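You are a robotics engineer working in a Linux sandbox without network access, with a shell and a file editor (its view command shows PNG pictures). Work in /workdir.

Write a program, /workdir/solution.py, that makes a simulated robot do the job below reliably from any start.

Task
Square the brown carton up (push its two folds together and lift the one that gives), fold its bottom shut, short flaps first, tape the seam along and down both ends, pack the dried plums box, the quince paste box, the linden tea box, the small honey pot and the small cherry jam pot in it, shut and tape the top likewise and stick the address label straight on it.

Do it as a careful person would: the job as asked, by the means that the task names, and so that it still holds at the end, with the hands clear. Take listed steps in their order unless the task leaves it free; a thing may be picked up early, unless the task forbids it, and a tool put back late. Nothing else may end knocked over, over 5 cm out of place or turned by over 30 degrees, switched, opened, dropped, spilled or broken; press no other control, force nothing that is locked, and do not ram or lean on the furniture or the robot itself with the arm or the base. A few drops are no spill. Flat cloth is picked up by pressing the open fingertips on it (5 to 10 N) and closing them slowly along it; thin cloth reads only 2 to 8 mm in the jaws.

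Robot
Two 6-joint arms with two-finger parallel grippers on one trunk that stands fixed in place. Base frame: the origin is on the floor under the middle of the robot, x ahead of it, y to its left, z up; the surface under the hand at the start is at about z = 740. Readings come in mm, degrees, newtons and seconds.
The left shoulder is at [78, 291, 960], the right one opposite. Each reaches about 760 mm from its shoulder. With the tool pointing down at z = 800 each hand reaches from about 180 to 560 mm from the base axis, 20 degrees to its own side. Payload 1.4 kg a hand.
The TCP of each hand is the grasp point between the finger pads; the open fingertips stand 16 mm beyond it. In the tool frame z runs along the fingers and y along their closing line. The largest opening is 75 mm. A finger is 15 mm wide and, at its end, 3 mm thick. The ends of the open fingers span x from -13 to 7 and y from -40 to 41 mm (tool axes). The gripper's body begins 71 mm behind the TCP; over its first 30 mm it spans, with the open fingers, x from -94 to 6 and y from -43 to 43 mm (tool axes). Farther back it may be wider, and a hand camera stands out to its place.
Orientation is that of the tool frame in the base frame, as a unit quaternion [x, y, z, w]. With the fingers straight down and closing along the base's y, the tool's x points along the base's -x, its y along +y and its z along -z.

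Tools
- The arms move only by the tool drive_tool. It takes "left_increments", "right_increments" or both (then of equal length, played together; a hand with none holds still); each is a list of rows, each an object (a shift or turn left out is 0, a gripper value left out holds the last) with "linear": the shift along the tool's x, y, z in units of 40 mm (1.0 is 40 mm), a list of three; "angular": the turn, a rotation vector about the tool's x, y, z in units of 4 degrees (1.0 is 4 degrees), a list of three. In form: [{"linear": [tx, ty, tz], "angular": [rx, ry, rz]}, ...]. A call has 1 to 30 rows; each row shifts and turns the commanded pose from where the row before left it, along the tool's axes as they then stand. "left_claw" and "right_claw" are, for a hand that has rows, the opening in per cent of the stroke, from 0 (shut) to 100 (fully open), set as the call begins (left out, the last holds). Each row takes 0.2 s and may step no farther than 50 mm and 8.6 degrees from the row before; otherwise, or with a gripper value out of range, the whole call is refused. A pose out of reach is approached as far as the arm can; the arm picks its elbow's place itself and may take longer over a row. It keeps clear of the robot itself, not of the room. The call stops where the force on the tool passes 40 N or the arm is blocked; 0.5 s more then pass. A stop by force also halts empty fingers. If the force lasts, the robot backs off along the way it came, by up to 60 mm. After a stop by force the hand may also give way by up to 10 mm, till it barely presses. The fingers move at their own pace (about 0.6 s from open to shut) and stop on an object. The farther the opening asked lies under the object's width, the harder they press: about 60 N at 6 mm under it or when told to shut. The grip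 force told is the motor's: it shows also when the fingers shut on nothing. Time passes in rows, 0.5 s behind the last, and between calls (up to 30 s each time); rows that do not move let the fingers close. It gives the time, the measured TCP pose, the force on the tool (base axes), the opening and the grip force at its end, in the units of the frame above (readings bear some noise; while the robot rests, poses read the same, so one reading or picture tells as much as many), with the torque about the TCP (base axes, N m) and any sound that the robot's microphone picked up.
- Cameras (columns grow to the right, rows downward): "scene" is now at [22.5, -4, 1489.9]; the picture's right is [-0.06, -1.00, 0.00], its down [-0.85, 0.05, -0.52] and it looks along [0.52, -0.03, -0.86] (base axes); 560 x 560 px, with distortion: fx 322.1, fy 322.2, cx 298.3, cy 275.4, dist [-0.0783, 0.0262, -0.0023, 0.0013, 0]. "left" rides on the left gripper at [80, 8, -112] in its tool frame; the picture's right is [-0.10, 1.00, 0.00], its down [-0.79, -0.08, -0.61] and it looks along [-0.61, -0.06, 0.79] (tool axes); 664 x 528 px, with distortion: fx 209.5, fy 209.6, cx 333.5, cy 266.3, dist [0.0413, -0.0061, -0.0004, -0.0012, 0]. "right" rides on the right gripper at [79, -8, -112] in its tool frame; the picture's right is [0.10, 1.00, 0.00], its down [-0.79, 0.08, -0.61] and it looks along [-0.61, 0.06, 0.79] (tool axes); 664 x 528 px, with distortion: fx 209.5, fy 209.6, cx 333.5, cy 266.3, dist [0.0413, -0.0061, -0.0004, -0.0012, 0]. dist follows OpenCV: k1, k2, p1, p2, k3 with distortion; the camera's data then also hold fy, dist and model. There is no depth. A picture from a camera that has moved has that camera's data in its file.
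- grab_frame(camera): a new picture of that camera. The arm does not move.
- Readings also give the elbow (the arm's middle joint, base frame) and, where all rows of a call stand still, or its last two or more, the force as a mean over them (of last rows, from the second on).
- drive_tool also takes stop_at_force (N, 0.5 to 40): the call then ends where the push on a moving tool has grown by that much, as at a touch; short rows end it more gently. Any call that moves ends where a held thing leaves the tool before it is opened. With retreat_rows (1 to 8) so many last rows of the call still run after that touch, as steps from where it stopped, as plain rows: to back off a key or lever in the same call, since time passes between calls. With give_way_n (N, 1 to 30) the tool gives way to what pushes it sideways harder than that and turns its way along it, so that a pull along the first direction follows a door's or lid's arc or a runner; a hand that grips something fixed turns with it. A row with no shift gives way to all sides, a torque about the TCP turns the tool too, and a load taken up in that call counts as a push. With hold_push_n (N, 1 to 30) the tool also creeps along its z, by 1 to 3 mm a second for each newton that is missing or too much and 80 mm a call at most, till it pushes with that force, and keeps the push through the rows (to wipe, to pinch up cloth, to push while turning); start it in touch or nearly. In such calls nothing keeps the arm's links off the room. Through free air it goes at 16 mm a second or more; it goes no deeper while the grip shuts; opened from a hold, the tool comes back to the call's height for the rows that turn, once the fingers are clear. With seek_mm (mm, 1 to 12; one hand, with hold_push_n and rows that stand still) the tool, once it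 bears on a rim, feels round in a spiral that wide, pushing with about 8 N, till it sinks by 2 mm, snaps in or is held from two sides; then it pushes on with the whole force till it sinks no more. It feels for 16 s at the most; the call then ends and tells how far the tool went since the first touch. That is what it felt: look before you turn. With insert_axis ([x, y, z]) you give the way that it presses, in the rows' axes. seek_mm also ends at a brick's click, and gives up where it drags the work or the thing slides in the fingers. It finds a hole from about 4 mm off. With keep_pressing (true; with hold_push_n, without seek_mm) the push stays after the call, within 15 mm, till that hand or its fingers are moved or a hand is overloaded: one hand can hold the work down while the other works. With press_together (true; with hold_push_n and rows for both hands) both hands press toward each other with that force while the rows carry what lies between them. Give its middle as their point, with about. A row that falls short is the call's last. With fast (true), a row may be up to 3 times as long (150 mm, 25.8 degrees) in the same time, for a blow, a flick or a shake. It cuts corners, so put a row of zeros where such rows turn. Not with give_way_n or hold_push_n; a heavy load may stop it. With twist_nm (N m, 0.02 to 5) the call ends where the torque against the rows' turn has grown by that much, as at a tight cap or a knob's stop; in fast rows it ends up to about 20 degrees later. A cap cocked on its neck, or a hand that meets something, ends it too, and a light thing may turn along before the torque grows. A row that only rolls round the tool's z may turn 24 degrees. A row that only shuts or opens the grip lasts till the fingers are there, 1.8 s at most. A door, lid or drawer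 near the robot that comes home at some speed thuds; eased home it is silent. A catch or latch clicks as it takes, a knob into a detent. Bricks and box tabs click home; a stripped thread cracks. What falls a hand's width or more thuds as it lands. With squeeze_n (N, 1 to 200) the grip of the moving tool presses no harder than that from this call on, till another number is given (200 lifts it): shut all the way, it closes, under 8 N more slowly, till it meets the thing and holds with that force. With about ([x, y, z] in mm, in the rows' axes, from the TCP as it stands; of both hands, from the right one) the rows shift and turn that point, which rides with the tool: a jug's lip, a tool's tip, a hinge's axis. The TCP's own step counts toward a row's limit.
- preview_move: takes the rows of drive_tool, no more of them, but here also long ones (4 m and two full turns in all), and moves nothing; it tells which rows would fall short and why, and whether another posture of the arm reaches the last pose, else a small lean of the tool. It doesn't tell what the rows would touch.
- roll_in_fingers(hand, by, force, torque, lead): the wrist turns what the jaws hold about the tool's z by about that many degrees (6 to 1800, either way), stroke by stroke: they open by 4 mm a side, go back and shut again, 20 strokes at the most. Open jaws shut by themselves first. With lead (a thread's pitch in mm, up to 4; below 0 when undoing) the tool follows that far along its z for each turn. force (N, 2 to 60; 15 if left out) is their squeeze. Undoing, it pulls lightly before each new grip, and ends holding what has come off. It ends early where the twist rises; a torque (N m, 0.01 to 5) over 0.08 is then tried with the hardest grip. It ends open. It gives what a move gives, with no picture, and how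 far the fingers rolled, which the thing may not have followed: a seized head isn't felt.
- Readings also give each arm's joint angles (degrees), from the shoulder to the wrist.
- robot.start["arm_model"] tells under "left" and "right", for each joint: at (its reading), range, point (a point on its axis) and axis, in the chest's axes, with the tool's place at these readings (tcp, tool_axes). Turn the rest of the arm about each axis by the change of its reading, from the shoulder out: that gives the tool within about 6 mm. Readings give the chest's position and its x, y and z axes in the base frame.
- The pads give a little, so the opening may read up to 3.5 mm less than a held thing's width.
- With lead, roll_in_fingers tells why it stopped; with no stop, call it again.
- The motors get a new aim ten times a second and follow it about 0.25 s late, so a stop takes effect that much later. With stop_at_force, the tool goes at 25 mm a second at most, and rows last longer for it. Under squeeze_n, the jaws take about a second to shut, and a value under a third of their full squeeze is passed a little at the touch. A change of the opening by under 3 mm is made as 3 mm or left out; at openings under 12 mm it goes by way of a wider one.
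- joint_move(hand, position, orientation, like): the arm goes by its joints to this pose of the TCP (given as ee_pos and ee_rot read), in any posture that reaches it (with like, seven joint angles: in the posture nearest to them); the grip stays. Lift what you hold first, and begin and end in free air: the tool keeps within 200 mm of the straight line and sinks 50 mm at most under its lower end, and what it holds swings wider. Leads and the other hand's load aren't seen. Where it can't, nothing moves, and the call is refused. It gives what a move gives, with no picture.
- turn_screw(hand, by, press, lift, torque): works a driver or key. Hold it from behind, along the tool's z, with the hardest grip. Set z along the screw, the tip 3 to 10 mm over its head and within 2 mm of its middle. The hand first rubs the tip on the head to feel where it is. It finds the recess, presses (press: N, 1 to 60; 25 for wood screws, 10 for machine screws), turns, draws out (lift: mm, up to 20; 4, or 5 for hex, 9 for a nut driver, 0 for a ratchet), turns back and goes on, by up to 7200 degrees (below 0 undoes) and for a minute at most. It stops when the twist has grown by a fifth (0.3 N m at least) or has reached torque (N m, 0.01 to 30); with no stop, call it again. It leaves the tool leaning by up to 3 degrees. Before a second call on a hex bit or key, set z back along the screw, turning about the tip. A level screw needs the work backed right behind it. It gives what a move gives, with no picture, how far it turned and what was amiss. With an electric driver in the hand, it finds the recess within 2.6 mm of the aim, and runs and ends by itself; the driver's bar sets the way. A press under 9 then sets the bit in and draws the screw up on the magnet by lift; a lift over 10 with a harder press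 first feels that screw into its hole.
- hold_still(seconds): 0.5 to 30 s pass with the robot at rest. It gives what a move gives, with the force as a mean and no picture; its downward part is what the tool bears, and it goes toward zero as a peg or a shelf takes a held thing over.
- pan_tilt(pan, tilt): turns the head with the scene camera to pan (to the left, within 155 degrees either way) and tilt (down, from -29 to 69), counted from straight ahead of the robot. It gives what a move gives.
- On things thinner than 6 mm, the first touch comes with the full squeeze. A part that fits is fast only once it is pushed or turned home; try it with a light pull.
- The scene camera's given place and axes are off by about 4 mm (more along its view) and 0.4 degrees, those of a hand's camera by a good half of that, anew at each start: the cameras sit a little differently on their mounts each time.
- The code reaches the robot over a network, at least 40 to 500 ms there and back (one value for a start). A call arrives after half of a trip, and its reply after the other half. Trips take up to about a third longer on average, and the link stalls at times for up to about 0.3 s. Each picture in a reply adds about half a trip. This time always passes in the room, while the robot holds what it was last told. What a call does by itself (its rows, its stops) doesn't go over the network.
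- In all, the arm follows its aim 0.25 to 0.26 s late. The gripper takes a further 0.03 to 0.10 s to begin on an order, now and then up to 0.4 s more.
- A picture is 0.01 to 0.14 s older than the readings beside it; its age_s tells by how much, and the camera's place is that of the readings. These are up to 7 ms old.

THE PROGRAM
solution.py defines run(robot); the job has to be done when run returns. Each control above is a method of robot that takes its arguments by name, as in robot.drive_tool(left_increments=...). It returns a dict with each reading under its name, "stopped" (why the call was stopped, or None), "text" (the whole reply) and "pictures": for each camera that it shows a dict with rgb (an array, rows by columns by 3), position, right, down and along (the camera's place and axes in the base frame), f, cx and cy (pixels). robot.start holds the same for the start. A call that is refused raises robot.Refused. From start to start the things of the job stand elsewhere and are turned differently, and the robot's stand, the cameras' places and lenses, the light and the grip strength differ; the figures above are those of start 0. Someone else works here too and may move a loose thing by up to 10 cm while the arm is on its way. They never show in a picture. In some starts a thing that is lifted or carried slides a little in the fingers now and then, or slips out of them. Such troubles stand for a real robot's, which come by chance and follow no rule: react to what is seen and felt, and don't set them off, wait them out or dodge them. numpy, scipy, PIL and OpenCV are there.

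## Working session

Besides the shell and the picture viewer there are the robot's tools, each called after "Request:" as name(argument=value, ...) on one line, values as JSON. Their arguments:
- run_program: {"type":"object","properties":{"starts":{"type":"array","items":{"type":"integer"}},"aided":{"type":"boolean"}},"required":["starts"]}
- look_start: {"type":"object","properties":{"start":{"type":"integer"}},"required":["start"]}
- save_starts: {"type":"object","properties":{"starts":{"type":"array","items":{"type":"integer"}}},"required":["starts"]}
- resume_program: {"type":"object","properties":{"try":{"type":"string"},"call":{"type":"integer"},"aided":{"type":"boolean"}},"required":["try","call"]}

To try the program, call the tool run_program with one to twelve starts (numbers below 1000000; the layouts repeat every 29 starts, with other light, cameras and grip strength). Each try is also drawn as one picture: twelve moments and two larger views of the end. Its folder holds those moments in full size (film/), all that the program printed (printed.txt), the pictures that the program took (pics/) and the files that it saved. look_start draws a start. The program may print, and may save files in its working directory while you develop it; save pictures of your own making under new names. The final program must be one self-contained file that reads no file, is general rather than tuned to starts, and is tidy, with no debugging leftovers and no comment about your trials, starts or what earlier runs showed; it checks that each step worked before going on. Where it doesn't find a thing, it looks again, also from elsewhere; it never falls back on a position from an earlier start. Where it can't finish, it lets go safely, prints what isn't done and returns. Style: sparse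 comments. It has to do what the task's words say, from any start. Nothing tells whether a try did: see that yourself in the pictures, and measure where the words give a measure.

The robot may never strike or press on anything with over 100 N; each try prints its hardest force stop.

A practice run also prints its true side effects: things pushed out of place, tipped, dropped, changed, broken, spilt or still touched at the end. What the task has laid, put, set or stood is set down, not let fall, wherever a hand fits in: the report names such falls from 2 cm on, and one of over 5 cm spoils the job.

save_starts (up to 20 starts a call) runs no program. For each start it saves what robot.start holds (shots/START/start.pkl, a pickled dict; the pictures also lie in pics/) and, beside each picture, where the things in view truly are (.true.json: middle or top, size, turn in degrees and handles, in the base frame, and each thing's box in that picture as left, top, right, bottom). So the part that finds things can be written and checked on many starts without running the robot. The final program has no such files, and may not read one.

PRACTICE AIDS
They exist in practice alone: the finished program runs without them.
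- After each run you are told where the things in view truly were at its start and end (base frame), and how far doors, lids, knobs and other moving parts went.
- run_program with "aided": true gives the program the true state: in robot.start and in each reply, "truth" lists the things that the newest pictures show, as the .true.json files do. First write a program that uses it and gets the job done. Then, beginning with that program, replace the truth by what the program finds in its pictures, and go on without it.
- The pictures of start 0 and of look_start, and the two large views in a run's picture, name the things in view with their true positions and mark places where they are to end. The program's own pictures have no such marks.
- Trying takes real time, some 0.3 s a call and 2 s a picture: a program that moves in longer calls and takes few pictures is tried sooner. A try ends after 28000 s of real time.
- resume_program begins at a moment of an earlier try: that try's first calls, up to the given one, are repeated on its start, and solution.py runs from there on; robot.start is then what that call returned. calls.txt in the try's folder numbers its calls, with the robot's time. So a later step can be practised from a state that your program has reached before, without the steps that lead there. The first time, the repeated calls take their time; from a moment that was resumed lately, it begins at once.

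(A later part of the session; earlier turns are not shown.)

```bash
cd /workdir; for s in 4 6 7 8 9 10 11 14 15 16 17 18; do echo "=== $s"; grep -E "TROUBLE|TEXT|END" runs/097_start$s/log.txt | cut -c1-220; done
```

```text
=== 4
   TEXT 390 the left forearm leant on something, up to 16 N
   TEXT 421 the left forearm leant on something, up to 5 N
  421   836 TROUBLE Trouble('the left hand cannot reach along its path') push:88<both:98<square_up:117<attempt:247
   TEXT 453 stopped in row 5 (left hand): the force on the tool passed its limit at 40 N (the readings are from after the stop); the commanded pose is now the mea
  453   891 TROUBLE Trouble('stopped in row 5 (left hand): the force on the tool passed its limit at 40 N (the readings are from after the stop); the commanded pose is now the measured one') resume:71<drive:63<push:91<bo
  465   907 TROUBLE Trouble('the left hand cannot reach along its path') push:88<slide:94<travel:108<park:115<locate:238<see_tube:244<square_up:91<attempt:247
  473   914 TROUBLE Trouble('the left hand cannot reach along its path') push:88<slide:94<travel:108<park:115<locate:238<see_tube:244<square_up:91<attempt:247
  481   922 TROUBLE Trouble('the left hand cannot reach along its path') push:88<slide:94<travel:108<park:115<locate:238<see_tube:244<square_up:91<attempt:247
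  489   929 TROUBLE Trouble('the left hand cannot reach along its path') push:88<slide:94<travel:108<park:115<locate:238<see_tube:244<square_up:91<attempt:247
  492   929 END GAVE UP at square the carton up
=== 6
   TEXT 228 stopped in row 10 (left hand): the force on the tool passed its limit at 40 N (the readings are from after the stop); the commanded pose is now the me
  228   338 TROUBLE Trouble('stopped in row 10 (left hand): the force on the tool passed its limit at 40 N (the readings are from after the stop); the commanded pose is now the measured one') resume:71<drive:63<push:91<d
  260   394 TROUBLE Trouble('the linden tea box is not where it was') confirm:217<reach:55<take_up:87<set_aside:64<attempt:247
   TEXT 290 heard: thud stopped in row 13 (left hand): the held thing left the tool; the commanded pose is now the measured one
  290   441 TROUBLE Trouble('stopped in row 13 (left hand): the held thing left the tool; the commanded pose is now the measured one') resume:71<drive:63<travel:119<come:128<put_down:107<set_aside:65<attempt:247
  457   763 TROUBLE Trouble('the fingers have missed the flap') pinch:179<bend_out:174<fold_short:197<attempt:247
  501   836 TROUBLE Trouble('the fingers have missed the flap') pinch:179<bend_out:174<fold_short:197<attempt:247
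  546   909 TROUBLE Trouble('the fingers have missed the flap') pinch:179<bend_out:174<fold_short:197<attempt:247
  549   909 END GAVE UP at fold the short flaps of the bottom
=== 7
   TEXT 632 heard: snap stopped in row 23 (right hand): the arm was blocked; the commanded pose is now the measured one
  632  1194 TROUBLE Trouble('stopped in row 23 (right hand): the arm was blocked; the commanded pose is now the measured one') resume:71<drive:63<travel:119<come:128<put_down:107<tape_up:199<attempt:247
   TEXT 636 stopped in row 4 (right hand): the arm was blocked; the commanded pose is now the measured one
   TEXT 723 stopped in row 6 (left hand): the held thing left the tool; the commanded pose is now the measured one
  723  1370 TROUBLE Trouble('stopped in row 6 (left hand): the held thing left the tool; the commanded pose is now the measured one') resume:71<drive:63<travel:119<come:128<pack:96<attempt:247
   TEXT 859 stopped in row 5 (right hand): the held thing left the tool; the commanded pose is now the measured one
  859  1599 TROUBLE Trouble('stopped in row 5 (right hand): the held thing left the tool; the commanded pose is now the measured one') resume:71<drive:63<push:91<slide:94<take_up:94<pack:94<attempt:247
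   TEXT 1055 left hand out of reach, approached as far as the arm can: row 14 (row 14: the arm would meet the robot's body; short by 3.0 mm and 3.0 degrees)
 1055  1980 TROUBLE Trouble('an arm fell short of its path') resume:71<drive:63<push:91<swing:160<fold_long:251<attempt:247
   TEXT 1169 stopped in row 6 (left hand): the arm was blocked (hand on something outside); the commanded pose is now the measured one
   TEXT 1197 heard: snap
 1322  2490 END ALL DONE
=== 8
  315   645 TROUBLE Trouble('the fingers have missed the flap') pinch:179<bend_out:174<fold_short:197<attempt:247
  362   736 TROUBLE Trouble('the fingers have missed the flap') pinch:179<bend_out:174<fold_short:197<attempt:247
  384   778 TROUBLE Trouble('the fingers have missed the flap') pinch:179<carry:199<ready:222<bend_out:173<fold_short:197<attempt:247
  413   829 TROUBLE Trouble('the fingers have missed the flap') pinch:179<carry:199<ready:222<bend_out:173<fold_short:197<attempt:247
  456   916 TROUBLE Trouble('the fingers have missed the flap') pinch:179<bend_out:174<fold_short:197<attempt:247
  498  1000 TROUBLE Trouble('the fingers have missed the flap') pinch:179<carry:199<ready:222<bend_out:173<fold_short:197<attempt:247
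  501  1000 END GAVE UP at fold the short flaps of the bottom
=== 9
  208   334 TROUBLE Trouble('the tape gun is not where it was') confirm:217<reach:55<take_up:87<carry_gun:69<move_gun:73<attempt:247
  449   832 TROUBLE Trouble('the fingers have missed the flap') pinch:179<fold_long:238<attempt:247
  474   872 TROUBLE Trouble('the fingers have missed the flap') pinch:179<fold_long:238<attempt:247
  499   914 TROUBLE Trouble('the fingers have missed the flap') pinch:179<fold_long:238<attempt:247
  524   955 TROUBLE Trouble('the fingers have missed the flap') pinch:179<fold_long:238<attempt:247
   TEXT 686 heard: snap
   TEXT 1173 left hand out of reach, approached as far as the arm can: row 2 (row 2: the arm would meet the other arm; short by 22.0 mm and 4.0 degrees)
 1173  2196 TROUBLE Trouble('an arm fell short of its path') resume:71<drive:63<push:91<lean_on:71<lay_tape:169<tape_up:198<attempt:247
 1176  2196 END GAVE UP at tape the top
=== 10
   TEXT 582 heard: snap
   TEXT 636 stopped in row 2 (right hand): the held thing left the tool; the commanded pose is now the measured one
   TEXT 639 stopped in row 17 (right hand): the held thing left the tool; the commanded pose is now the measured one
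   TEXT 1091 heard: snap stopped in row 25 (right hand): the arm was blocked; the commanded pose is now the measured one
 1091  2233 TROUBLE Trouble('stopped in row 25 (right hand): the arm was blocked; the commanded pose is now the measured one') resume:71<drive:63<travel:119<come:128<put_down:107<tape_up:199<attempt:247
 1232  2543 END ALL DONE
=== 11
  130   193 TROUBLE Trouble('the cherry jam pot is not where it was') confirm:217<reach:55<take_up:87<set_aside:64<attempt:247
   TEXT 226 right hand out of reach, approached as far as the arm can: row 18 (row 18: the arm would meet the robot's body; short by 5.0 mm and 0.0 degrees)
  226   341 TROUBLE Trouble('an arm fell short of its path') resume:71<drive:63<push:91<drag:156<lay_out:86<square_up:94<attempt:247
  246   371 TROUBLE Trouble('the carton is not in view') seek:110<locate:239<see_tube:244<square_up:91<attempt:247
  257   385 TROUBLE Trouble('the carton is not in view') seek:110<locate:239<see_tube:244<square_up:91<attempt:247
  268   400 TROUBLE Trouble('the carton is not in view') seek:110<locate:239<see_tube:244<square_up:91<attempt:247
  279   415 TROUBLE Trouble('the carton is not in view') seek:110<locate:239<see_tube:244<square_up:91<attempt:247
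  282   415 END GAVE UP at square the carton up
=== 14
  320   530 TROUBLE Trouble('the fingers have missed the flap') pinch:179<bend_out:174<fold_short:197<attempt:247
  361   597 TROUBLE Trouble('the fingers have missed the flap') pinch:179<bend_out:174<fold_short:197<attempt:247
  382   630 TROUBLE Trouble('the fingers have missed the flap') pinch:179<bend_out:174<fold_short:197<attempt:247
  404   664 TROUBLE Trouble('the fingers have missed the flap') pinch:179<bend_out:174<fold_short:197<attempt:247
  445   733 TROUBLE Trouble('the fingers have missed the flap') pinch:179<bend_out:174<fold_short:197<attempt:247
  486   802 TROUBLE Trouble('the fingers have missed the flap') pinch:179<bend_out:174<fold_short:197<attempt:247
  489   802 END GAVE UP at fold the short flaps of the bottom
=== 15
  476   838 TROUBLE Trouble('the right hand cannot reach along its path') push:88<roll:123<round_edge:131<lay_tape:157<tape_up:198<attempt:247
   TEXT 487 heard: snap
   TEXT 604 left hand out of reach, approached as far as the arm can: row 3 (row 3: the arm would meet the other arm; short by 20.0 mm and 3.0 degrees)
  604  1044 TROUBLE Trouble('an arm fell short of its path') resume:71<drive:63<push:91<lean_on:71<lay_tape:169<tape_up:198<attempt:247
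   TEXT 616 heard: snap
   TEXT 704 left hand out of reach, approached as far as the arm can: row 3 (row 3: the arm would meet the other arm; short by 21.0 mm and 3.0 degrees)
  704  1204 TROUBLE Trouble('an arm fell short of its path') resume:71<drive:63<push:91<lean_on:71<lay_tape:169<tape_up:198<attempt:247
   TEXT 716 heard: snap
  763  1301 TROUBLE Trouble('the tape gun has slipped in the fingers') inspect_gun:105<lay_tape:151<tape_up:198<attempt:247
   TEXT 904 heard: snap
   TEXT 961 stopped in row 4 (right hand): the held thing left the tool; the commanded pose is now the measured one
   TEXT 1417 heard: snap
 1528  2702 END GAVE UP at put the tape gun back
=== 16
  229   318 TROUBLE Trouble('the quince paste box is not where it was') confirm:217<reach:55<take_up:87<set_aside:64<attempt:247
  376   568 TROUBLE Trouble('the fingers have missed the flap') pinch:179<bend_out:174<fold_short:197<attempt:247
  397   598 TROUBLE Trouble('the fingers have missed the flap') pinch:179<bend_out:174<fold_short:197<attempt:247
  424   633 TROUBLE Trouble('the fingers have missed the flap') pinch:179<bend_out:174<fold_short:197<attempt:247
  448   667 TROUBLE Trouble('the fingers have missed the flap') pinch:179<bend_out:174<fold_short:197<attempt:247
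  471   699 TROUBLE Trouble('the fingers have missed the flap') pinch:179<bend_out:174<fold_short:197<attempt:247
  474   699 END GAVE UP at fold the short flaps of the bottom
=== 17
   TEXT 152 heard: thud stopped in row 10 (left hand): the held thing left the tool; the commanded pose is now the measured one
  152   210 TROUBLE Trouble('stopped in row 10 (left hand): the held thing left the tool; the commanded pose is now the measured one') resume:71<drive:63<travel:119<come:128<put_down:107<set_aside:65<attempt:247
  391   639 TROUBLE Trouble('the fingers have missed the flap') pinch:179<bend_out:174<fold_short:197<attempt:247
  435   708 TROUBLE Trouble('the fingers have missed the flap') pinch:179<bend_out:174<fold_short:197<attempt:247
  477   775 TROUBLE Trouble('the fingers have missed the flap') pinch:179<bend_out:174<fold_short:197<attempt:247
  520   844 TROUBLE Trouble('the fingers have missed the flap') pinch:179<bend_out:174<fold_short:197<attempt:247
  541   876 TROUBLE Trouble('the fingers have missed the flap') pinch:179<bend_out:174<fold_short:197<attempt:247
  544   876 END GAVE UP at fold the short flaps of the bottom
=== 18
   TEXT 139 stopped in row 6 (left hand): the held thing left the tool; the commanded pose is now the measured one
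  139   224 TROUBLE Trouble('stopped in row 6 (left hand): the held thing left the tool; the commanded pose is now the measured one') resume:71<drive:63<travel:119<come:128<put_down:107<set_aside:65<attempt:247
  330   579 TROUBLE Trouble('the fingers have missed the flap') pinch:179<bend_out:174<fold_short:197<attempt:247
  367   644 TROUBLE Trouble('the fingers have missed the flap') pinch:179<bend_out:174<fold_short:197<attempt:247
  407   714 TROUBLE Trouble('the fingers have missed the flap') pinch:179<bend_out:174<fold_short:197<attempt:247
  431   752 TROUBLE Trouble('the fingers have missed the flap') pinch:179<bend_out:174<fold_short:197<attempt:247
  470   822 TROUBLE Trouble('the fingers have missed the flap') pinch:179<bend_out:174<fold_short:197<attempt:247
  473   822 END GAVE UP at fold the short flaps of the bottom
```

```bash
cd /workdir; cat src/a_core.py src/b_motion.py src/c_carton.py
```

```text
import itertools
from contextlib import contextmanager, suppress
from functools import lru_cache

import cv2
import numpy as np
from scipy import ndimage
from scipy.spatial.transform import Rotation, Slerp

TABLE = 740.0
X, Y, Z = np.eye(3)
SIDES = ('left', 'right')
SIGN = {'left': 1, 'right': -1}
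JOINTS = [0, 1, 3, 4, 5, 6]
STIFFNESS = np.array([80., 80, 80, 10, 10, 10])          # N m per radian
UPPER_ARM, FOREARM, HAND_LINK, ELBOW_KINK = 264., 252.2, 74., 13.76
WRIST = np.array([-44., 0, -166.3])                      # where the last two joint axes meet, in the tool frame
DEADBAND = np.array([.22, .9, .72, .7, .8, .58])         # degrees that friction holds a joint back
MOST_BIAS = np.array([2., 2.5, 2.5, 7, 7, 6])
MOST_LEAD = 11                                           # degrees; beyond it a resting arm counts as blocked
LINK_BALLS, NO_LOAD = 17, np.zeros((0, 4))


class Trouble(Exception):
    pass


# ---------------------------------------------------------------- geometry

def unit(v):
    return np.asarray(v, float) / np.linalg.norm(v)


def turn(axis, degrees):
    x, y, z = unit(axis)
    cross, angle = np.array([[0, -z, y], [z, 0, -x], [-y, x, 0]]), np.radians(degrees)[..., None, None]
    return np.eye(3) + np.sin(angle) * cross + (1 - np.cos(angle)) * (cross @ cross)


def frame(place=(0, 0, 0), axes=np.eye(3)):
    pose = np.zeros((*np.broadcast_shapes(np.shape(place)[:-1], axes.shape[:-2]), 4, 4))
    pose[..., :3, :3], pose[..., :3, 3], pose[..., 3, 3] = axes, place, 1
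    return pose


def xyz(x, y, z):
    return np.stack(np.broadcast_arrays(x, y, z), -1).astype(float)


def ways(*choices):
    """All combinations, as one array for each list of choices."""
    return np.array(list(itertools.product(*choices)), float).T


def apply(pose, points):
    return np.asarray(points, float) @ pose[:3, :3].T + pose[:3, 3]


def inverse(pose):
    return frame(-pose[:3, :3].T @ pose[:3, 3], pose[:3, :3].T)


def nudge(pose, step):
    """The pose shifted by step[:3] mm and turned in place by step[3:] degrees, in base axes."""
    return frame(pose[:3, 3] + step[:3], cv2.Rodrigues(np.radians(step[3:]))[0] @ pose[:3, :3])


def gap(a, b):
    """The step that nudges pose a to pose b."""
    spin = Rotation.from_matrix(b[:3, :3] @ a[:3, :3].T).as_rotvec(degrees=True)
    return np.r_[b[:3, 3] - a[:3, 3], spin]


def pointing(along, closing):
    """Tool axes with the fingers along one direction, closing along another."""
    z = unit(along)
    y = unit(closing - z * (z @ closing))
    return np.c_[np.cross(y, z), y, z]


def line(a, b, mm=10., degrees=None):
    step = gap(a, b)
    count = max(1, np.linalg.norm(step[:3]) / mm, np.linalg.norm(step[3:]) / (degrees or min(7, mm / 3)))
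    return [nudge(a, step * t) for t in np.linspace(0, 1, int(np.ceil(count)) + 1)[1:]]


def route(poses, mm=10., degrees=None):
    return [p for a, b in zip(poses, poses[1:]) for p in line(a, b, mm, degrees)]


def wrap(degrees, period=360.):
    return (degrees + period / 2) % period - period / 2


def heading(v):
    return np.degrees(np.arctan2(v[1], v[0]))


def level(degrees):
    return xyz(np.cos(np.radians(degrees)), np.sin(np.radians(degrees)), 0)


def stand(x, y, yaw, z=TABLE):
    return frame(xyz(x, y, z), turn(Z, yaw))


def spot(pose):
    return np.array([*pose[:2, 3], heading(pose[:3, 0])])


def grid(*axes):
    return np.stack(np.meshgrid(*axes, indexing='ij'), -1).astype(float).squeeze()


DOWN = pointing(-Z, Y)
TIP = np.array([-1., 0, 15])


def tip_at(place, axes, point=TIP):
    return frame(place, axes) @ frame(-np.asarray(point, float))


def back(pose, mm):
    return pose @ frame(np.multiply.outer(mm, -Z))


def lifted(pose, mm):
    return frame(np.multiply.outer(mm, Z)) @ pose


def wrench(poses, points, forces, torques=0.):
    """Forces at points as forces and torques (N mm) at the tool's poses."""
    return np.concatenate(np.broadcast_arrays(forces, np.cross(points - poses[..., :3, 3], forces) + torques), -1)


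# ---------------------------------------------------------------- arms

class Arm:
    """One arm. Poses and joint angles are true ones unless they are called read or sent."""
    press = 0      # while planning: how hard it is going to press down

    def __init__(self, start, side):
        model = start['arm_model'][side]
        chest = frame(start['chest position'], Rotation.from_matrix(np.array(start['chest axes']).T).as_matrix())
        self.side = side
        self.zero = np.array(model['at'])[JOINTS]
        self.limits = np.array(model['range'])[JOINTS] + [2, -2]
        self.limits[2, 0] = 22
        self.points = apply(chest, np.array(model['point'])[JOINTS])
        self.axes = np.array([unit(chest[:3, :3] @ a) for a in np.array(model['axis'])[JOINTS]])
        self.tool = chest @ frame(model['tcp'], Rotation.from_matrix(np.array(model['tool_axes']).T).as_matrix())
        self.offset, self.base = np.zeros(6), np.eye(4)      # the calibration
        self.hold(None)
        self.read(start)
        self.asked = self.width
        self.lens = inverse(self.read_pose) @ camera_pose(start['pictures'][side])
        self.reset()

    def hold(self, thing, grasp=np.eye(4)):
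        """Notes what the hand holds; grasp is the tool's pose in the thing's frame."""
        self.thing, self.grasp, self.weight, self.middle, self.load = thing, grasp, 0., np.zeros(3), NO_LOAD
        if thing:
            self.weight, self.middle, self.load = thing.weight, apply(inverse(grasp), thing.middle), filling(moved(inverse(grasp), thing.body))

    @contextmanager
    def as_if(self, thing=None, grasp=None, **state):
        saved = dict(vars(self))
        if thing:
            self.hold(thing, grasp)
        vars(self).update(state)
        try:
            yield
        finally:
            vars(self).update(saved)

    def read(self, reply):
        self.read_pose = frame(reply[self.side + '_ee_pos'], Rotation.from_quat(reply[self.side + '_ee_rot']).as_matrix())
        self.read_q = np.array(reply[self.side + '_joint angles'])[JOINTS]
        self.width = reply[self.side + '_gripper_width']

    def reset(self, sent=None):
        self.sent, self.sent_q = self.read_pose if sent is None else sent, self.read_q
        self.aim, self.rub, self.lead, self.bias = self.q, np.zeros(6), np.zeros(6), np.zeros(6)
        self.anchored = False

    @property
    def q(self):
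        return self.read_q + self.slack(self.read_q)

    @property
    def pose(self):
        return self.forward(self.q) @ inverse(self.nominal(self.read_q)) @ self.read_pose

    @property
    def goal(self):
        return self.forward(self.aim)

    def links(self, q):
        """Tool pose, joint places and joint axes for one or many sets of joint angles."""
        angles = np.radians(np.asarray(q) - self.zero)
        pose = np.broadcast_to(self.base, (*angles.shape[:-1], 4, 4)).copy()
        axes, place, points, directions = pose[..., :3, :3], pose[..., :3, 3], [], []
        for point, axis, angle in zip(self.points, self.axes, np.moveaxis(angles, -1, 0)):
            points.append(axes @ point + place)
            directions.append(axes @ axis)
            cross, angle = np.cross(np.eye(3), axis), angle[..., None, None]
            axes[:] = axes @ (np.eye(3) + np.sin(angle) * cross + (1 - np.cos(angle)) * (cross @ cross))
            place[:] = points[-1] - axes @ point
        return pose @ self.tool, np.stack(points, -2), np.stack(directions, -2)

    def forward(self, q):
        return self.links(q)[0]

    def nominal(self, q):
        return inverse(self.base) @ self.forward(q)

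    def slack(self, q):
        """How far the joints truly stand from their readings: their offsets, and the play and flex under the hand's weight."""
        pose, points, directions = self.links(q)
        middle = pose[..., None, :3, 3] + pose[..., None, :3, :3] @ [-35, 0, -120]
        torque = (np.cross(middle - points, -Z * .012) * directions).sum(-1)
        return self.offset + .18 * np.tanh(5 * torque) + 1.5 * torque / STIFFNESS

    def balls(self, q):
        """The room that hand, load and arm take, for each row of joint angles."""
        poses, points, directions = self.links(np.reshape(q, (-1, 6)))
        hand = np.vstack([hand_balls(self.width), self.load])
        centres = hand[:, :3] @ poses[:, :3, :3].transpose(0, 2, 1) + poses[:, None, :3, 3]
        wrist = poses[:, :3, 3] + poses[:, :3, :3] @ WRIST
        shoulder, elbow, knuckle = points[:, 1], points[:, 2], points[:, 3]
        side = directions[:, 1] * np.sign(np.cross(Z, wrist - points[:, 0])[:, None] @ directions[:, 1, :, None])[:, 0]
        kink = elbow + (knuckle - elbow) * .056 + np.cross(knuckle - elbow, side) * .231
        motor = np.cross(wrist - knuckle, side) / HAND_LINK * 60
        bones = ((shoulder - Z * 40, elbow, 7), (kink, knuckle, 7), (knuckle + motor * .35, wrist + motor, 3))
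        centres = np.concatenate([*[np.linspace(a, b, n, axis=1) for a, b, n in bones], centres], 1)
        radii = np.r_[np.repeat([42., 38, 35], [7, 7, 3]), hand[:, 3]]
        return np.concatenate([centres, np.broadcast_to(radii[:, None], (len(poses), len(radii), 1))], -1)

    def joints(self, poses):
        """Joint angles for many poses, and how many degrees each pose is from the nearest limit."""
        poses = inverse(self.base) @ np.asarray(poses)
        axes = poses[..., :3, :3]
        wrist = poses[..., :3, 3] + axes @ WRIST - self.points[0] * [1, 1, 0]
        pan = np.arctan2(wrist[..., 1], wrist[..., 0])
        out = np.stack([np.cos(pan), np.sin(pan), 0 * pan], -1)
        side = np.cross(Z, out)
        along = axes[..., 2]
        dip = np.arctan2(-along[..., 2], (along * out).sum(-1))
        reach = np.hypot(wrist[..., 0], wrist[..., 1]) - 20 - HAND_LINK * np.cos(dip)
        rise = wrist[..., 2] - self.points[1, 2] + HAND_LINK * np.sin(dip)
        span = np.hypot(reach, rise)
        bend = np.arccos(np.clip((span ** 2 - UPPER_ARM ** 2 - FOREARM ** 2) / (2 * UPPER_ARM * FOREARM), -1, 1))
        shoulder = np.arctan2(reach, rise) - np.arctan2(FOREARM * np.sin(bend), UPPER_ARM + FOREARM * np.cos(bend))
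        below = -out * np.sin(dip)[..., None] - Z * np.cos(dip)[..., None]
        roll = np.arctan2(-(below * axes[..., 1]).sum(-1), (below * axes[..., 0]).sum(-1))
        sway = np.arcsin(np.clip((along * side).sum(-1), -1, 1))
        mirror = -SIGN[self.side]
        q = np.degrees(np.stack([pan * mirror, shoulder, bend, dip - shoulder - bend, -sway * mirror, roll * mirror], -1))
        q = wrap(q + [0, 0, ELBOW_KINK, 90 - ELBOW_KINK, 90, 0])
        read = q - self.offset
        return q, np.minimum((read - self.limits[:, 0]) * [1, 1, .4, 1, 1, 1], self.limits[:, 1] - read).min(-1)      # a stretched arm is unsteady

    def solve(self, poses):
        """Joint angles for a pose or a path, or None where any of it is out of reach."""
        q, room = self.joints(poses)
        return q if room.min() >= 0 else None

    def give(self, q, force, point=(0, 0, 0)):
        """How far the command has to lead the joints to exert a force (and a torque, in N mm) at a point of the tool."""
        pose, points, directions = self.links(q)
        force, torque = force[..., None, :3], force[..., None, 3:] if force.shape[-1] == 6 else 0
        levers = pose[..., None, :3, 3] + pose[..., None, :3, :3] @ point - points
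        return np.degrees(((np.cross(levers, force) + torque) * directions).sum(-1) / 1000 / STIFFNESS)

    def correct(self, point=None, normal=None, gain=.7):
        """Adds the joints' error to the command, except for what a surface that the point bears on accounts for."""
        error = self.aim - self.q
        if normal is not None:
            give = self.give(self.q, normal, point)
            error = error - give * (give * STIFFNESS @ error) / (give * STIFFNESS @ give)
        self.bias = np.clip(self.bias + gain * error, -MOST_BIAS, MOST_BIAS)

    def rows(self, path, leads):
        """The commanded poses for each step of a joint path; the command runs ahead of each joint by its friction."""
        rows = []
        for q, lead in zip(path, leads):
            self.rub = np.clip(self.rub + (q - self.aim) / .15, -1, 1)
            self.aim, self.lead = q, lead
            if self.weight:
                lead = lead + self.give(q, Z * self.weight, self.middle)
            low, high = (self.limits + [-1.5, 1.5]).T
            self.sent_q = np.clip(q - self.slack(q) + lead + self.bias + self.rub * (DEADBAND + .15 * np.abs(lead)), low, high)
            rows.append(line(self.sent, self.nominal(self.sent_q), 48, 8.4))
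            self.sent = rows[-1][-1]
        return rows


def increment(a, b):
    step = gap(a, b).reshape(2, 3) @ a[:3, :3]
    return {'linear': (step[0] / 40).tolist(), 'angular': (step[1] / 4).tolist()} if a is not b else {}


def camera_pose(picture):
    axes = np.c_[picture['right'], picture['down'], picture['along']]
    return frame(picture['position'], Rotation.from_matrix(axes).as_matrix())


# ---------------------------------------------------------------- room taken by the arms

def chain(a, b, radius, count):
    return np.c_[np.linspace(a, b, count), np.broadcast_to(radius, count)]


@lru_cache(maxsize=64)
def hand_balls(width):
    """The hand as balls (x, y, z, radius) in the tool frame."""
    parts = [chain([-44, 0, -105], [-44, 0, -185], 32, 4),
             chain([0, 0, -125], [70, 0, -122], 10, 5), chain([83, 0, -118], [83, 0, -118], 24, 1)]
    for y in (-30, -10, 10, 30):
        parts.append(chain([-7, y, -78], [-81, y, -78], 15, 5))
    parts += [chain([x, -38, -69], [x, 38, -69], 5, 5) for x in (2, -90)]
    for z, back, thick in ((13, -9, 3), (4, -14, 6), (-7, -23, 9), (-20, -35, 12), (-36, -57, 17), (-54, -94, 23)):
        r = thick / 2
        for side in (-1, 1):
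            y = side * (width / 2 + r)
            parts.append(chain([6 - r, y, z], [back + r, y, z], r, 3 + (z < -30) + (z < -50)))
    return np.vstack(parts)


def box_distance(balls, pose, half):
    reach = np.abs((balls[..., :3] - pose[:3, 3]) @ pose[:3, :3]) - half
    return np.linalg.norm(np.maximum(reach, 0), axis=-1) + np.minimum(reach.max(-1), 0) - balls[..., 3]


def ball_distance(a, b):
    p, q = a[..., :3], b[..., :3]
    squares = p @ np.swapaxes(-2 * q, -1, -2)
    squares += (p ** 2).sum(-1)[..., None]
    squares += (q ** 2).sum(-1)[..., None, :] + 1e-3
    between = np.sqrt(squares, out=squares)
    between -= b[..., None, :, 3]
    return (between.min(-1) - a[..., 3]).min(-1)


def block(pose, size):
    return pose, np.asarray(size, float) / 2


def cuboid(low, high):
    return block(frame(np.add(low, high) / 2), np.subtract(high, low))


def moved(pose, blocks):
    return [(pose @ place, half) for place, half in blocks]


def filling(blocks):
    balls = []
    for pose, half in blocks:
        radius = half.min()
        centres = ways(*[np.linspace(radius - h, h - radius, int(np.ceil(1.3 * (h / radius - 1.2))) + 1) for h in half]).T
        balls.append(np.c_[apply(pose, centres), np.full(len(centres), radius + 2)])
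    return np.vstack(balls)


BODY = [block(frame([31, 0, 872]), [208, 830, 40]), block(frame([-37, 0, 1200]), [90, 90, 700])]
from a_core import *


# ---------------------------------------------------------------- moving

class Mover:
    """Both arms, and the blocks that free moves keep clear of."""

    def __init__(self, robot):
        self.robot, self.reply = robot, robot.start
        self.arms = {side: Arm(robot.start, side) for side in SIDES}
        self.left, self.right = self.arms['left'], self.arms['right']
        self.blocks = {'table': [block(frame([650, 0, TABLE - 50]), [800, 2000, 100])]}
        self.dice, self.sounds = np.random.default_rng(0), []

    def take(self, reply):
        self.reply = reply
        self.sounds += [sound for sound in ('rip', 'snap') for row in reply['text'].split('\n') if row.startswith('heard') and sound in row]
        for arm in self.arms.values():
            arm.read(reply)
        return reply

    def wait(self, seconds):
        self.take(self.robot.hold_still(seconds=seconds))

    def other(self, arm):
        return self.right if arm is self.left else self.left

    def self_room(self, arm, q):
        """The robot keeps clear of itself by its readings."""
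        balls = arm.balls(q - arm.offset)
        balls[..., :3] = apply(inverse(arm.base), balls[..., :3])
        body = np.min([box_distance(balls[:, 10:], *b).min(-1) for b in BODY], 0)
        return np.minimum(body - 31, ball_distance(balls[:, LINK_BALLS:], balls[:, :5]) - 15)

    def distance(self, balls, ignore=()):
        return np.min([box_distance(balls, *b).min(-1) for name, blocks in self.blocks.items() if name not in ignore for b in blocks], 0)

    def room(self, arm, q, margin=18):
        """For each row of joint angles, the clearance in mm beyond the margins."""
        balls, other = arm.balls(q), self.other(arm)
        return np.min([self.self_room(arm, q), ball_distance(balls, other.balls(other.aim)) - 35, self.distance(balls) - margin], 0)

    def drive(self, paths, leads=None, rest=2, preview=False, regardless=False, **options):
        """Plays joint paths, one for each arm that moves. With preview, it moves nothing and returns False if the robot objects."""
        length = max(map(len, paths.values())) + rest
        plan = {arm: np.array([padded(paths.get(arm, [arm.aim]), length), padded((leads or {}).get(arm, [arm.lead]), length)]) for arm in self.arms.values()}
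        saved = {arm: dict(vars(arm)) for arm in paths}
        rows, steps = {arm: [arm.sent] for arm in paths}, {arm: arm.rows(*plan[arm]) for arm in paths}
        for i, arm in itertools.product(range(length), paths):
            rows[arm] += padded(steps[arm][i], max(len(s[i]) for s in steps.values()))
        count = len(rows[arm]) - 1
        for i, part in enumerate(np.array_split(np.arange(count), -(-count // 30))):
            call = {arm.side + '_increments': [increment(*rows[arm][k:k + 2]) for k in part] for arm in paths}
            if preview and not i and 'fall short' in self.robot.preview_move(**call)['text']:
                for arm in paths:
                    vars(arm).update(saved[arm])
                return False
            reply = self.take(self.robot.drive_tool(**call, **options))
            if reply['stopped'] or 'out of reach' in reply['text']:
                for arm in plan:
                    arm.reset(None if reply['stopped'] else rows[arm][part[-1] + 1] if arm in paths else arm.sent)
                return self.resume(plan, reply['stopped'] or 'an arm fell short of its path', regardless)
        return True

    def resume(self, plan, reason, regardless):
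        """Goes on after a harmless stop; a joint that presses hard counts as blocked, and then presses less."""
        done = sum(np.abs(path - arm.q).sum(1) for arm, (path, _) in plan.items()).argmin()
        pressing = 'blocked' in reason and max(np.abs(lead[done:]).max() for _, lead in plan.values()) > 7
        if not (pressing or regardless and 'left the tool' in reason):
            raise Trouble(reason)
        return self.drive({arm: path[done:] for arm, (path, _) in plan.items()},
                          {arm: lead[done:] * (.75 if pressing else 1) for arm, (_, lead) in plan.items()}, regardless=regardless)

    def anchor(self, arm):
        """Makes the robot's commanded pose known again; for a hand in free air."""
        arm.sent = arm.nominal(arm.sent_q)
        spin = Rotation.from_matrix(arm.sent[:3, :3]).as_quat()
        self.take(self.robot.joint_move(hand=arm.side, position=arm.sent[:3, 3].tolist(), orientation=spin.tolist()))
        arm.anchored = True

    def push(self, *moves, most=MOST_LEAD, **options):
        """Each move is (arm, poses) or (arm, poses, forces that the tool is to exert along them)."""
        paths, leads = {}, {}
        for arm, poses, *forces in moves:
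            paths[arm] = arm.solve(poses)
            if paths[arm] is None:
                raise Trouble('the %s hand cannot reach along its path' % arm.side)
            lead = arm.give(paths[arm], np.asarray(forces[0] if forces else np.zeros(3), float))
            leads[arm] = lead * most / np.abs(lead).max(1, keepdims=True, initial=most)
        return self.drive(paths, leads, **options)

    def slide(self, arm, *poses, mm=12, **options):
        return self.push((arm, route([arm.goal, *poses], mm)), **options)

    def roomier(self, arm, pose, highest=60):
        """The nearest pose, from this one back or up, that leaves room for the errors of a free move."""
        behind, above = ways(range(0, 61, 12), range(0, highest + 1, 12))
        poses = lifted(back(pose, behind), above)
        q, reach = arm.joints(poses)
        room = np.minimum(self.room(arm, q), 0) - 999 * (reach < 2) - 999 * (np.abs(q - q[0]).max(1) > highest / 6 + 20)
        return poses[(room - (behind + above) / 20).argmax()]

    def travel(self, arm, goal, pace=6):
        """A free move around the known blocks, to joint angles."""
        start = self.roomier(arm, arm.goal, 200)
        if not np.allclose(start, arm.goal):
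            self.slide(arm, start)
        ends = np.minimum(self.room(arm, [arm.aim, goal]), 0)

        def free(a, b):
            path = joint_line(a, b, 2.5)
            near = np.linalg.norm(arm.forward(path)[:, None, :3, 3] - arm.forward([arm.aim, goal])[:, :3, 3], axis=-1)
            return (self.room(arm, path) >= np.minimum(ends - 3 + near / 8, 0).min(-1)).all()

        for stops in self.detours(arm, goal, free):
            arm.bias = np.zeros(6)
            path = np.vstack([joint_line(a, b, pace) for a, b in zip(stops, stops[1:])])
            if self.drive({arm: path}, {arm: [np.zeros(6)]}, preview=True):
                return arm.anchored or self.anchor(arm)
        raise Trouble('no free way for the %s hand' % arm.side)

    def come(self, arm, pose):
        """To a pose in free air, exactly."""
        near = self.roomier(arm, pose)
        if arm.solve([pose, near]) is None:
            raise Trouble('the %s hand cannot reach a pose' % arm.side)
        self.travel(arm, arm.solve(near))
        self.settle(arm, 3)
        if not np.allclose(near, pose):
            self.slide(arm, pose)
        self.settle(arm, times=2)

    def detours(self, arm, goal, free):
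        start = arm.aim
        if free(start, goal):
            yield [start, goal]
        spread = self.dice.normal(size=(500, 6)) * [14, 18, 20, 22, 15, 20] * self.dice.uniform(.3, 2, (500, 1))
        vias = start + (goal - start) * self.dice.uniform(size=(500, 1)) + spread + [0, -10, -8, 0, 0, 0]
        behind, above = ways((0, 50), (40, 80, 130))
        vias = np.vstack([vias, *[arm.joints(lifted(back(arm.forward(end), behind), above))[0] for end in (start, goal)]])
        vias = np.clip(vias, *(arm.limits + arm.offset[:, None] + [3, -3]).T)
        vias = np.vstack([some[self.room(arm, some) > 0] for some in np.array_split(vias, 10)])
        cost = sum(np.linalg.norm((vias - end) * [1.5, 1.5, 1, .7, .5, .3], axis=1) for end in (start, goal))
        outs, ins = [], []
        for via in vias[np.argsort(cost)]:
            leaves, arrives = free(start, via), free(via, goal)
            if leaves and arrives:
                yield [start, via, goal]
            outs += [via] * int(leaves)
            ins += [via] * int(arrives)
        for a, b in itertools.product(outs[:20], ins[:20]):
            if free(a, b):
                yield [start, a, b, goal]

    def grip(self, arm, mm, **options):
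        self.take(self.robot.drive_tool(**{arm.side + '_increments': [{}], arm.side + '_claw': mm / .75}, **options))
        arm.asked, before = mm, mm
        for _ in range(6):
            if abs(arm.width - before) < .4:
                break
            before = arm.width
            self.wait(.5)
        return arm.width

    def settle(self, arm, mm=1.5, times=4):
        """Takes out what friction and sag have left of the error, in free air."""
        least, most = arm.bias - MOST_BIAS / 2, arm.bias + MOST_BIAS / 2
        for _ in range(times):
            error = arm.aim - arm.q
            if np.linalg.norm(gap(arm.pose, arm.goal) * [1, 1, 1, 1.5, 1.5, 1.5]) < mm:
                return
            off = np.abs(error) > .12
            turned = off & (arm.rub * error < 0)
            arm.bias = np.clip(arm.bias + error * (off & ~turned) * .9, least, most)
            arm.rub = np.where(off, np.sign(error), arm.rub)
            self.drive({arm: [arm.aim]}, rest=1)


def padded(rows, count):
    return list(rows) + [rows[-1]] * (count - len(rows))


def joint_line(a, b, degrees):
    return np.linspace(a, b, int(np.abs((b - a) * [1.3, 1.3, 1, .8, .8, .6]).max() / degrees) + 2)[1:]
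from b_motion import *


# ---------------------------------------------------------------- the carton

HALF = np.array([111.7, 76.5, 50.5])      # to the middle of the card; x runs along the seam
FLAP, CARD = 75.5, 3.5
OUTSIDE = HALF + CARD / 2
ON_FLAPS, ON_BOTTOM = TABLE + HALF[2] + FLAP, TABLE + OUTSIDE[2]      # heights of its middle
SHORT_FLAPS, LONG_FLAPS = ((1, 0), (-1, 0)), ((0, 1), (0, -1))
FLAPS = SHORT_FLAPS + LONG_FLAPS
FOOT = [cuboid([-OUTSIDE[0], -OUTSIDE[1], 0], [OUTSIDE[0], OUTSIDE[1], 100])]


def flat_carton():
    """Seen with the long wall of its lower layer on the left; x runs from its bottom flaps to its top flaps."""
    blocks = []
    for a, b, wall in (([-35, 1.75], [185, 1.75], 50.7), ([-185, 11], [35, 11], 50.7), ([35, 11], [185, 5.5], 47.2), ([-185, 7], [-35, 1.75], 47.2)):
        a, b = np.r_[0, a], np.r_[0, b]
        middle, width = frame((a + b) / 2, np.c_[X, unit(b - a), np.cross(X, unit(b - a))]), np.linalg.norm(b - a)
        blocks.append(block(middle, [2 * wall, width, CARD]))
        blocks += [block(middle @ frame(X * end * (wall + FLAP / 2)), [FLAP, width - 6, CARD]) for end in (-1, 1)]
    return blocks


FLAT, FLAT_FOOT = flat_carton(), [cuboid([-126, -185, 0], [126, 185, 8])]
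LOWER_WALL = frame([0, 75, 0])      # in the frame of the flat carton


def tube(base, angle):
    """The carton lying on a long wall, whose middle is at base, and opened by this angle."""
    rise = turn(X, -angle) @ -Y * 2 * HALF[1]
    a, b = np.array([[0, HALF[0], CARD / 2], [0, -HALF[0], CARD / 2]])
    corners = [a, b, b + rise, a + rise]
    return [block(base @ frame((p + q) / 2, np.c_[X, unit(q - p), np.cross(X, unit(q - p))]), [2 * (HALF[2] + FLAP), np.linalg.norm(q - p), CARD])
            for p, q in zip(corners, corners[1:] + corners[:1])]


def flap_frame(box, flap, angle):
    """At an upper flap's hinge: x along it, y out of the flap's outer face, z toward its free edge."""
    out = np.array([*flap, 0.])
    return box @ frame(out * HALF + Z * (HALF[2] - CARD * abs(flap[0])), np.c_[np.cross(out, Z), out, Z] @ turn(X, angle))


def panels(box, angles):
    """The walls, down to the table, and then the upper flaps as blocks."""
    walls, flaps = [], []
    for flap in FLAPS:
        width, hinge = 2 * HALF[abs(flap[0])], flap_frame(box, flap, 0)
        depth = hinge[2, 3] - TABLE
        walls.append(block(hinge @ frame([0, 0, -depth / 2]), [width + CARD, CARD, depth]))
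        flaps.append(block(flap_frame(box, flap, angles[flap]) @ frame([0, 0, FLAP / 2]), [width - 7, CARD, FLAP]))
    return walls + flaps


def solid(box, above=0.):
    """The standing carton as one block, up to so far above its walls."""
    return moved(box, [cuboid([-OUTSIDE[0], -OUTSIDE[1], TABLE - box[2, 3]], OUTSIDE + Z * above)])
```

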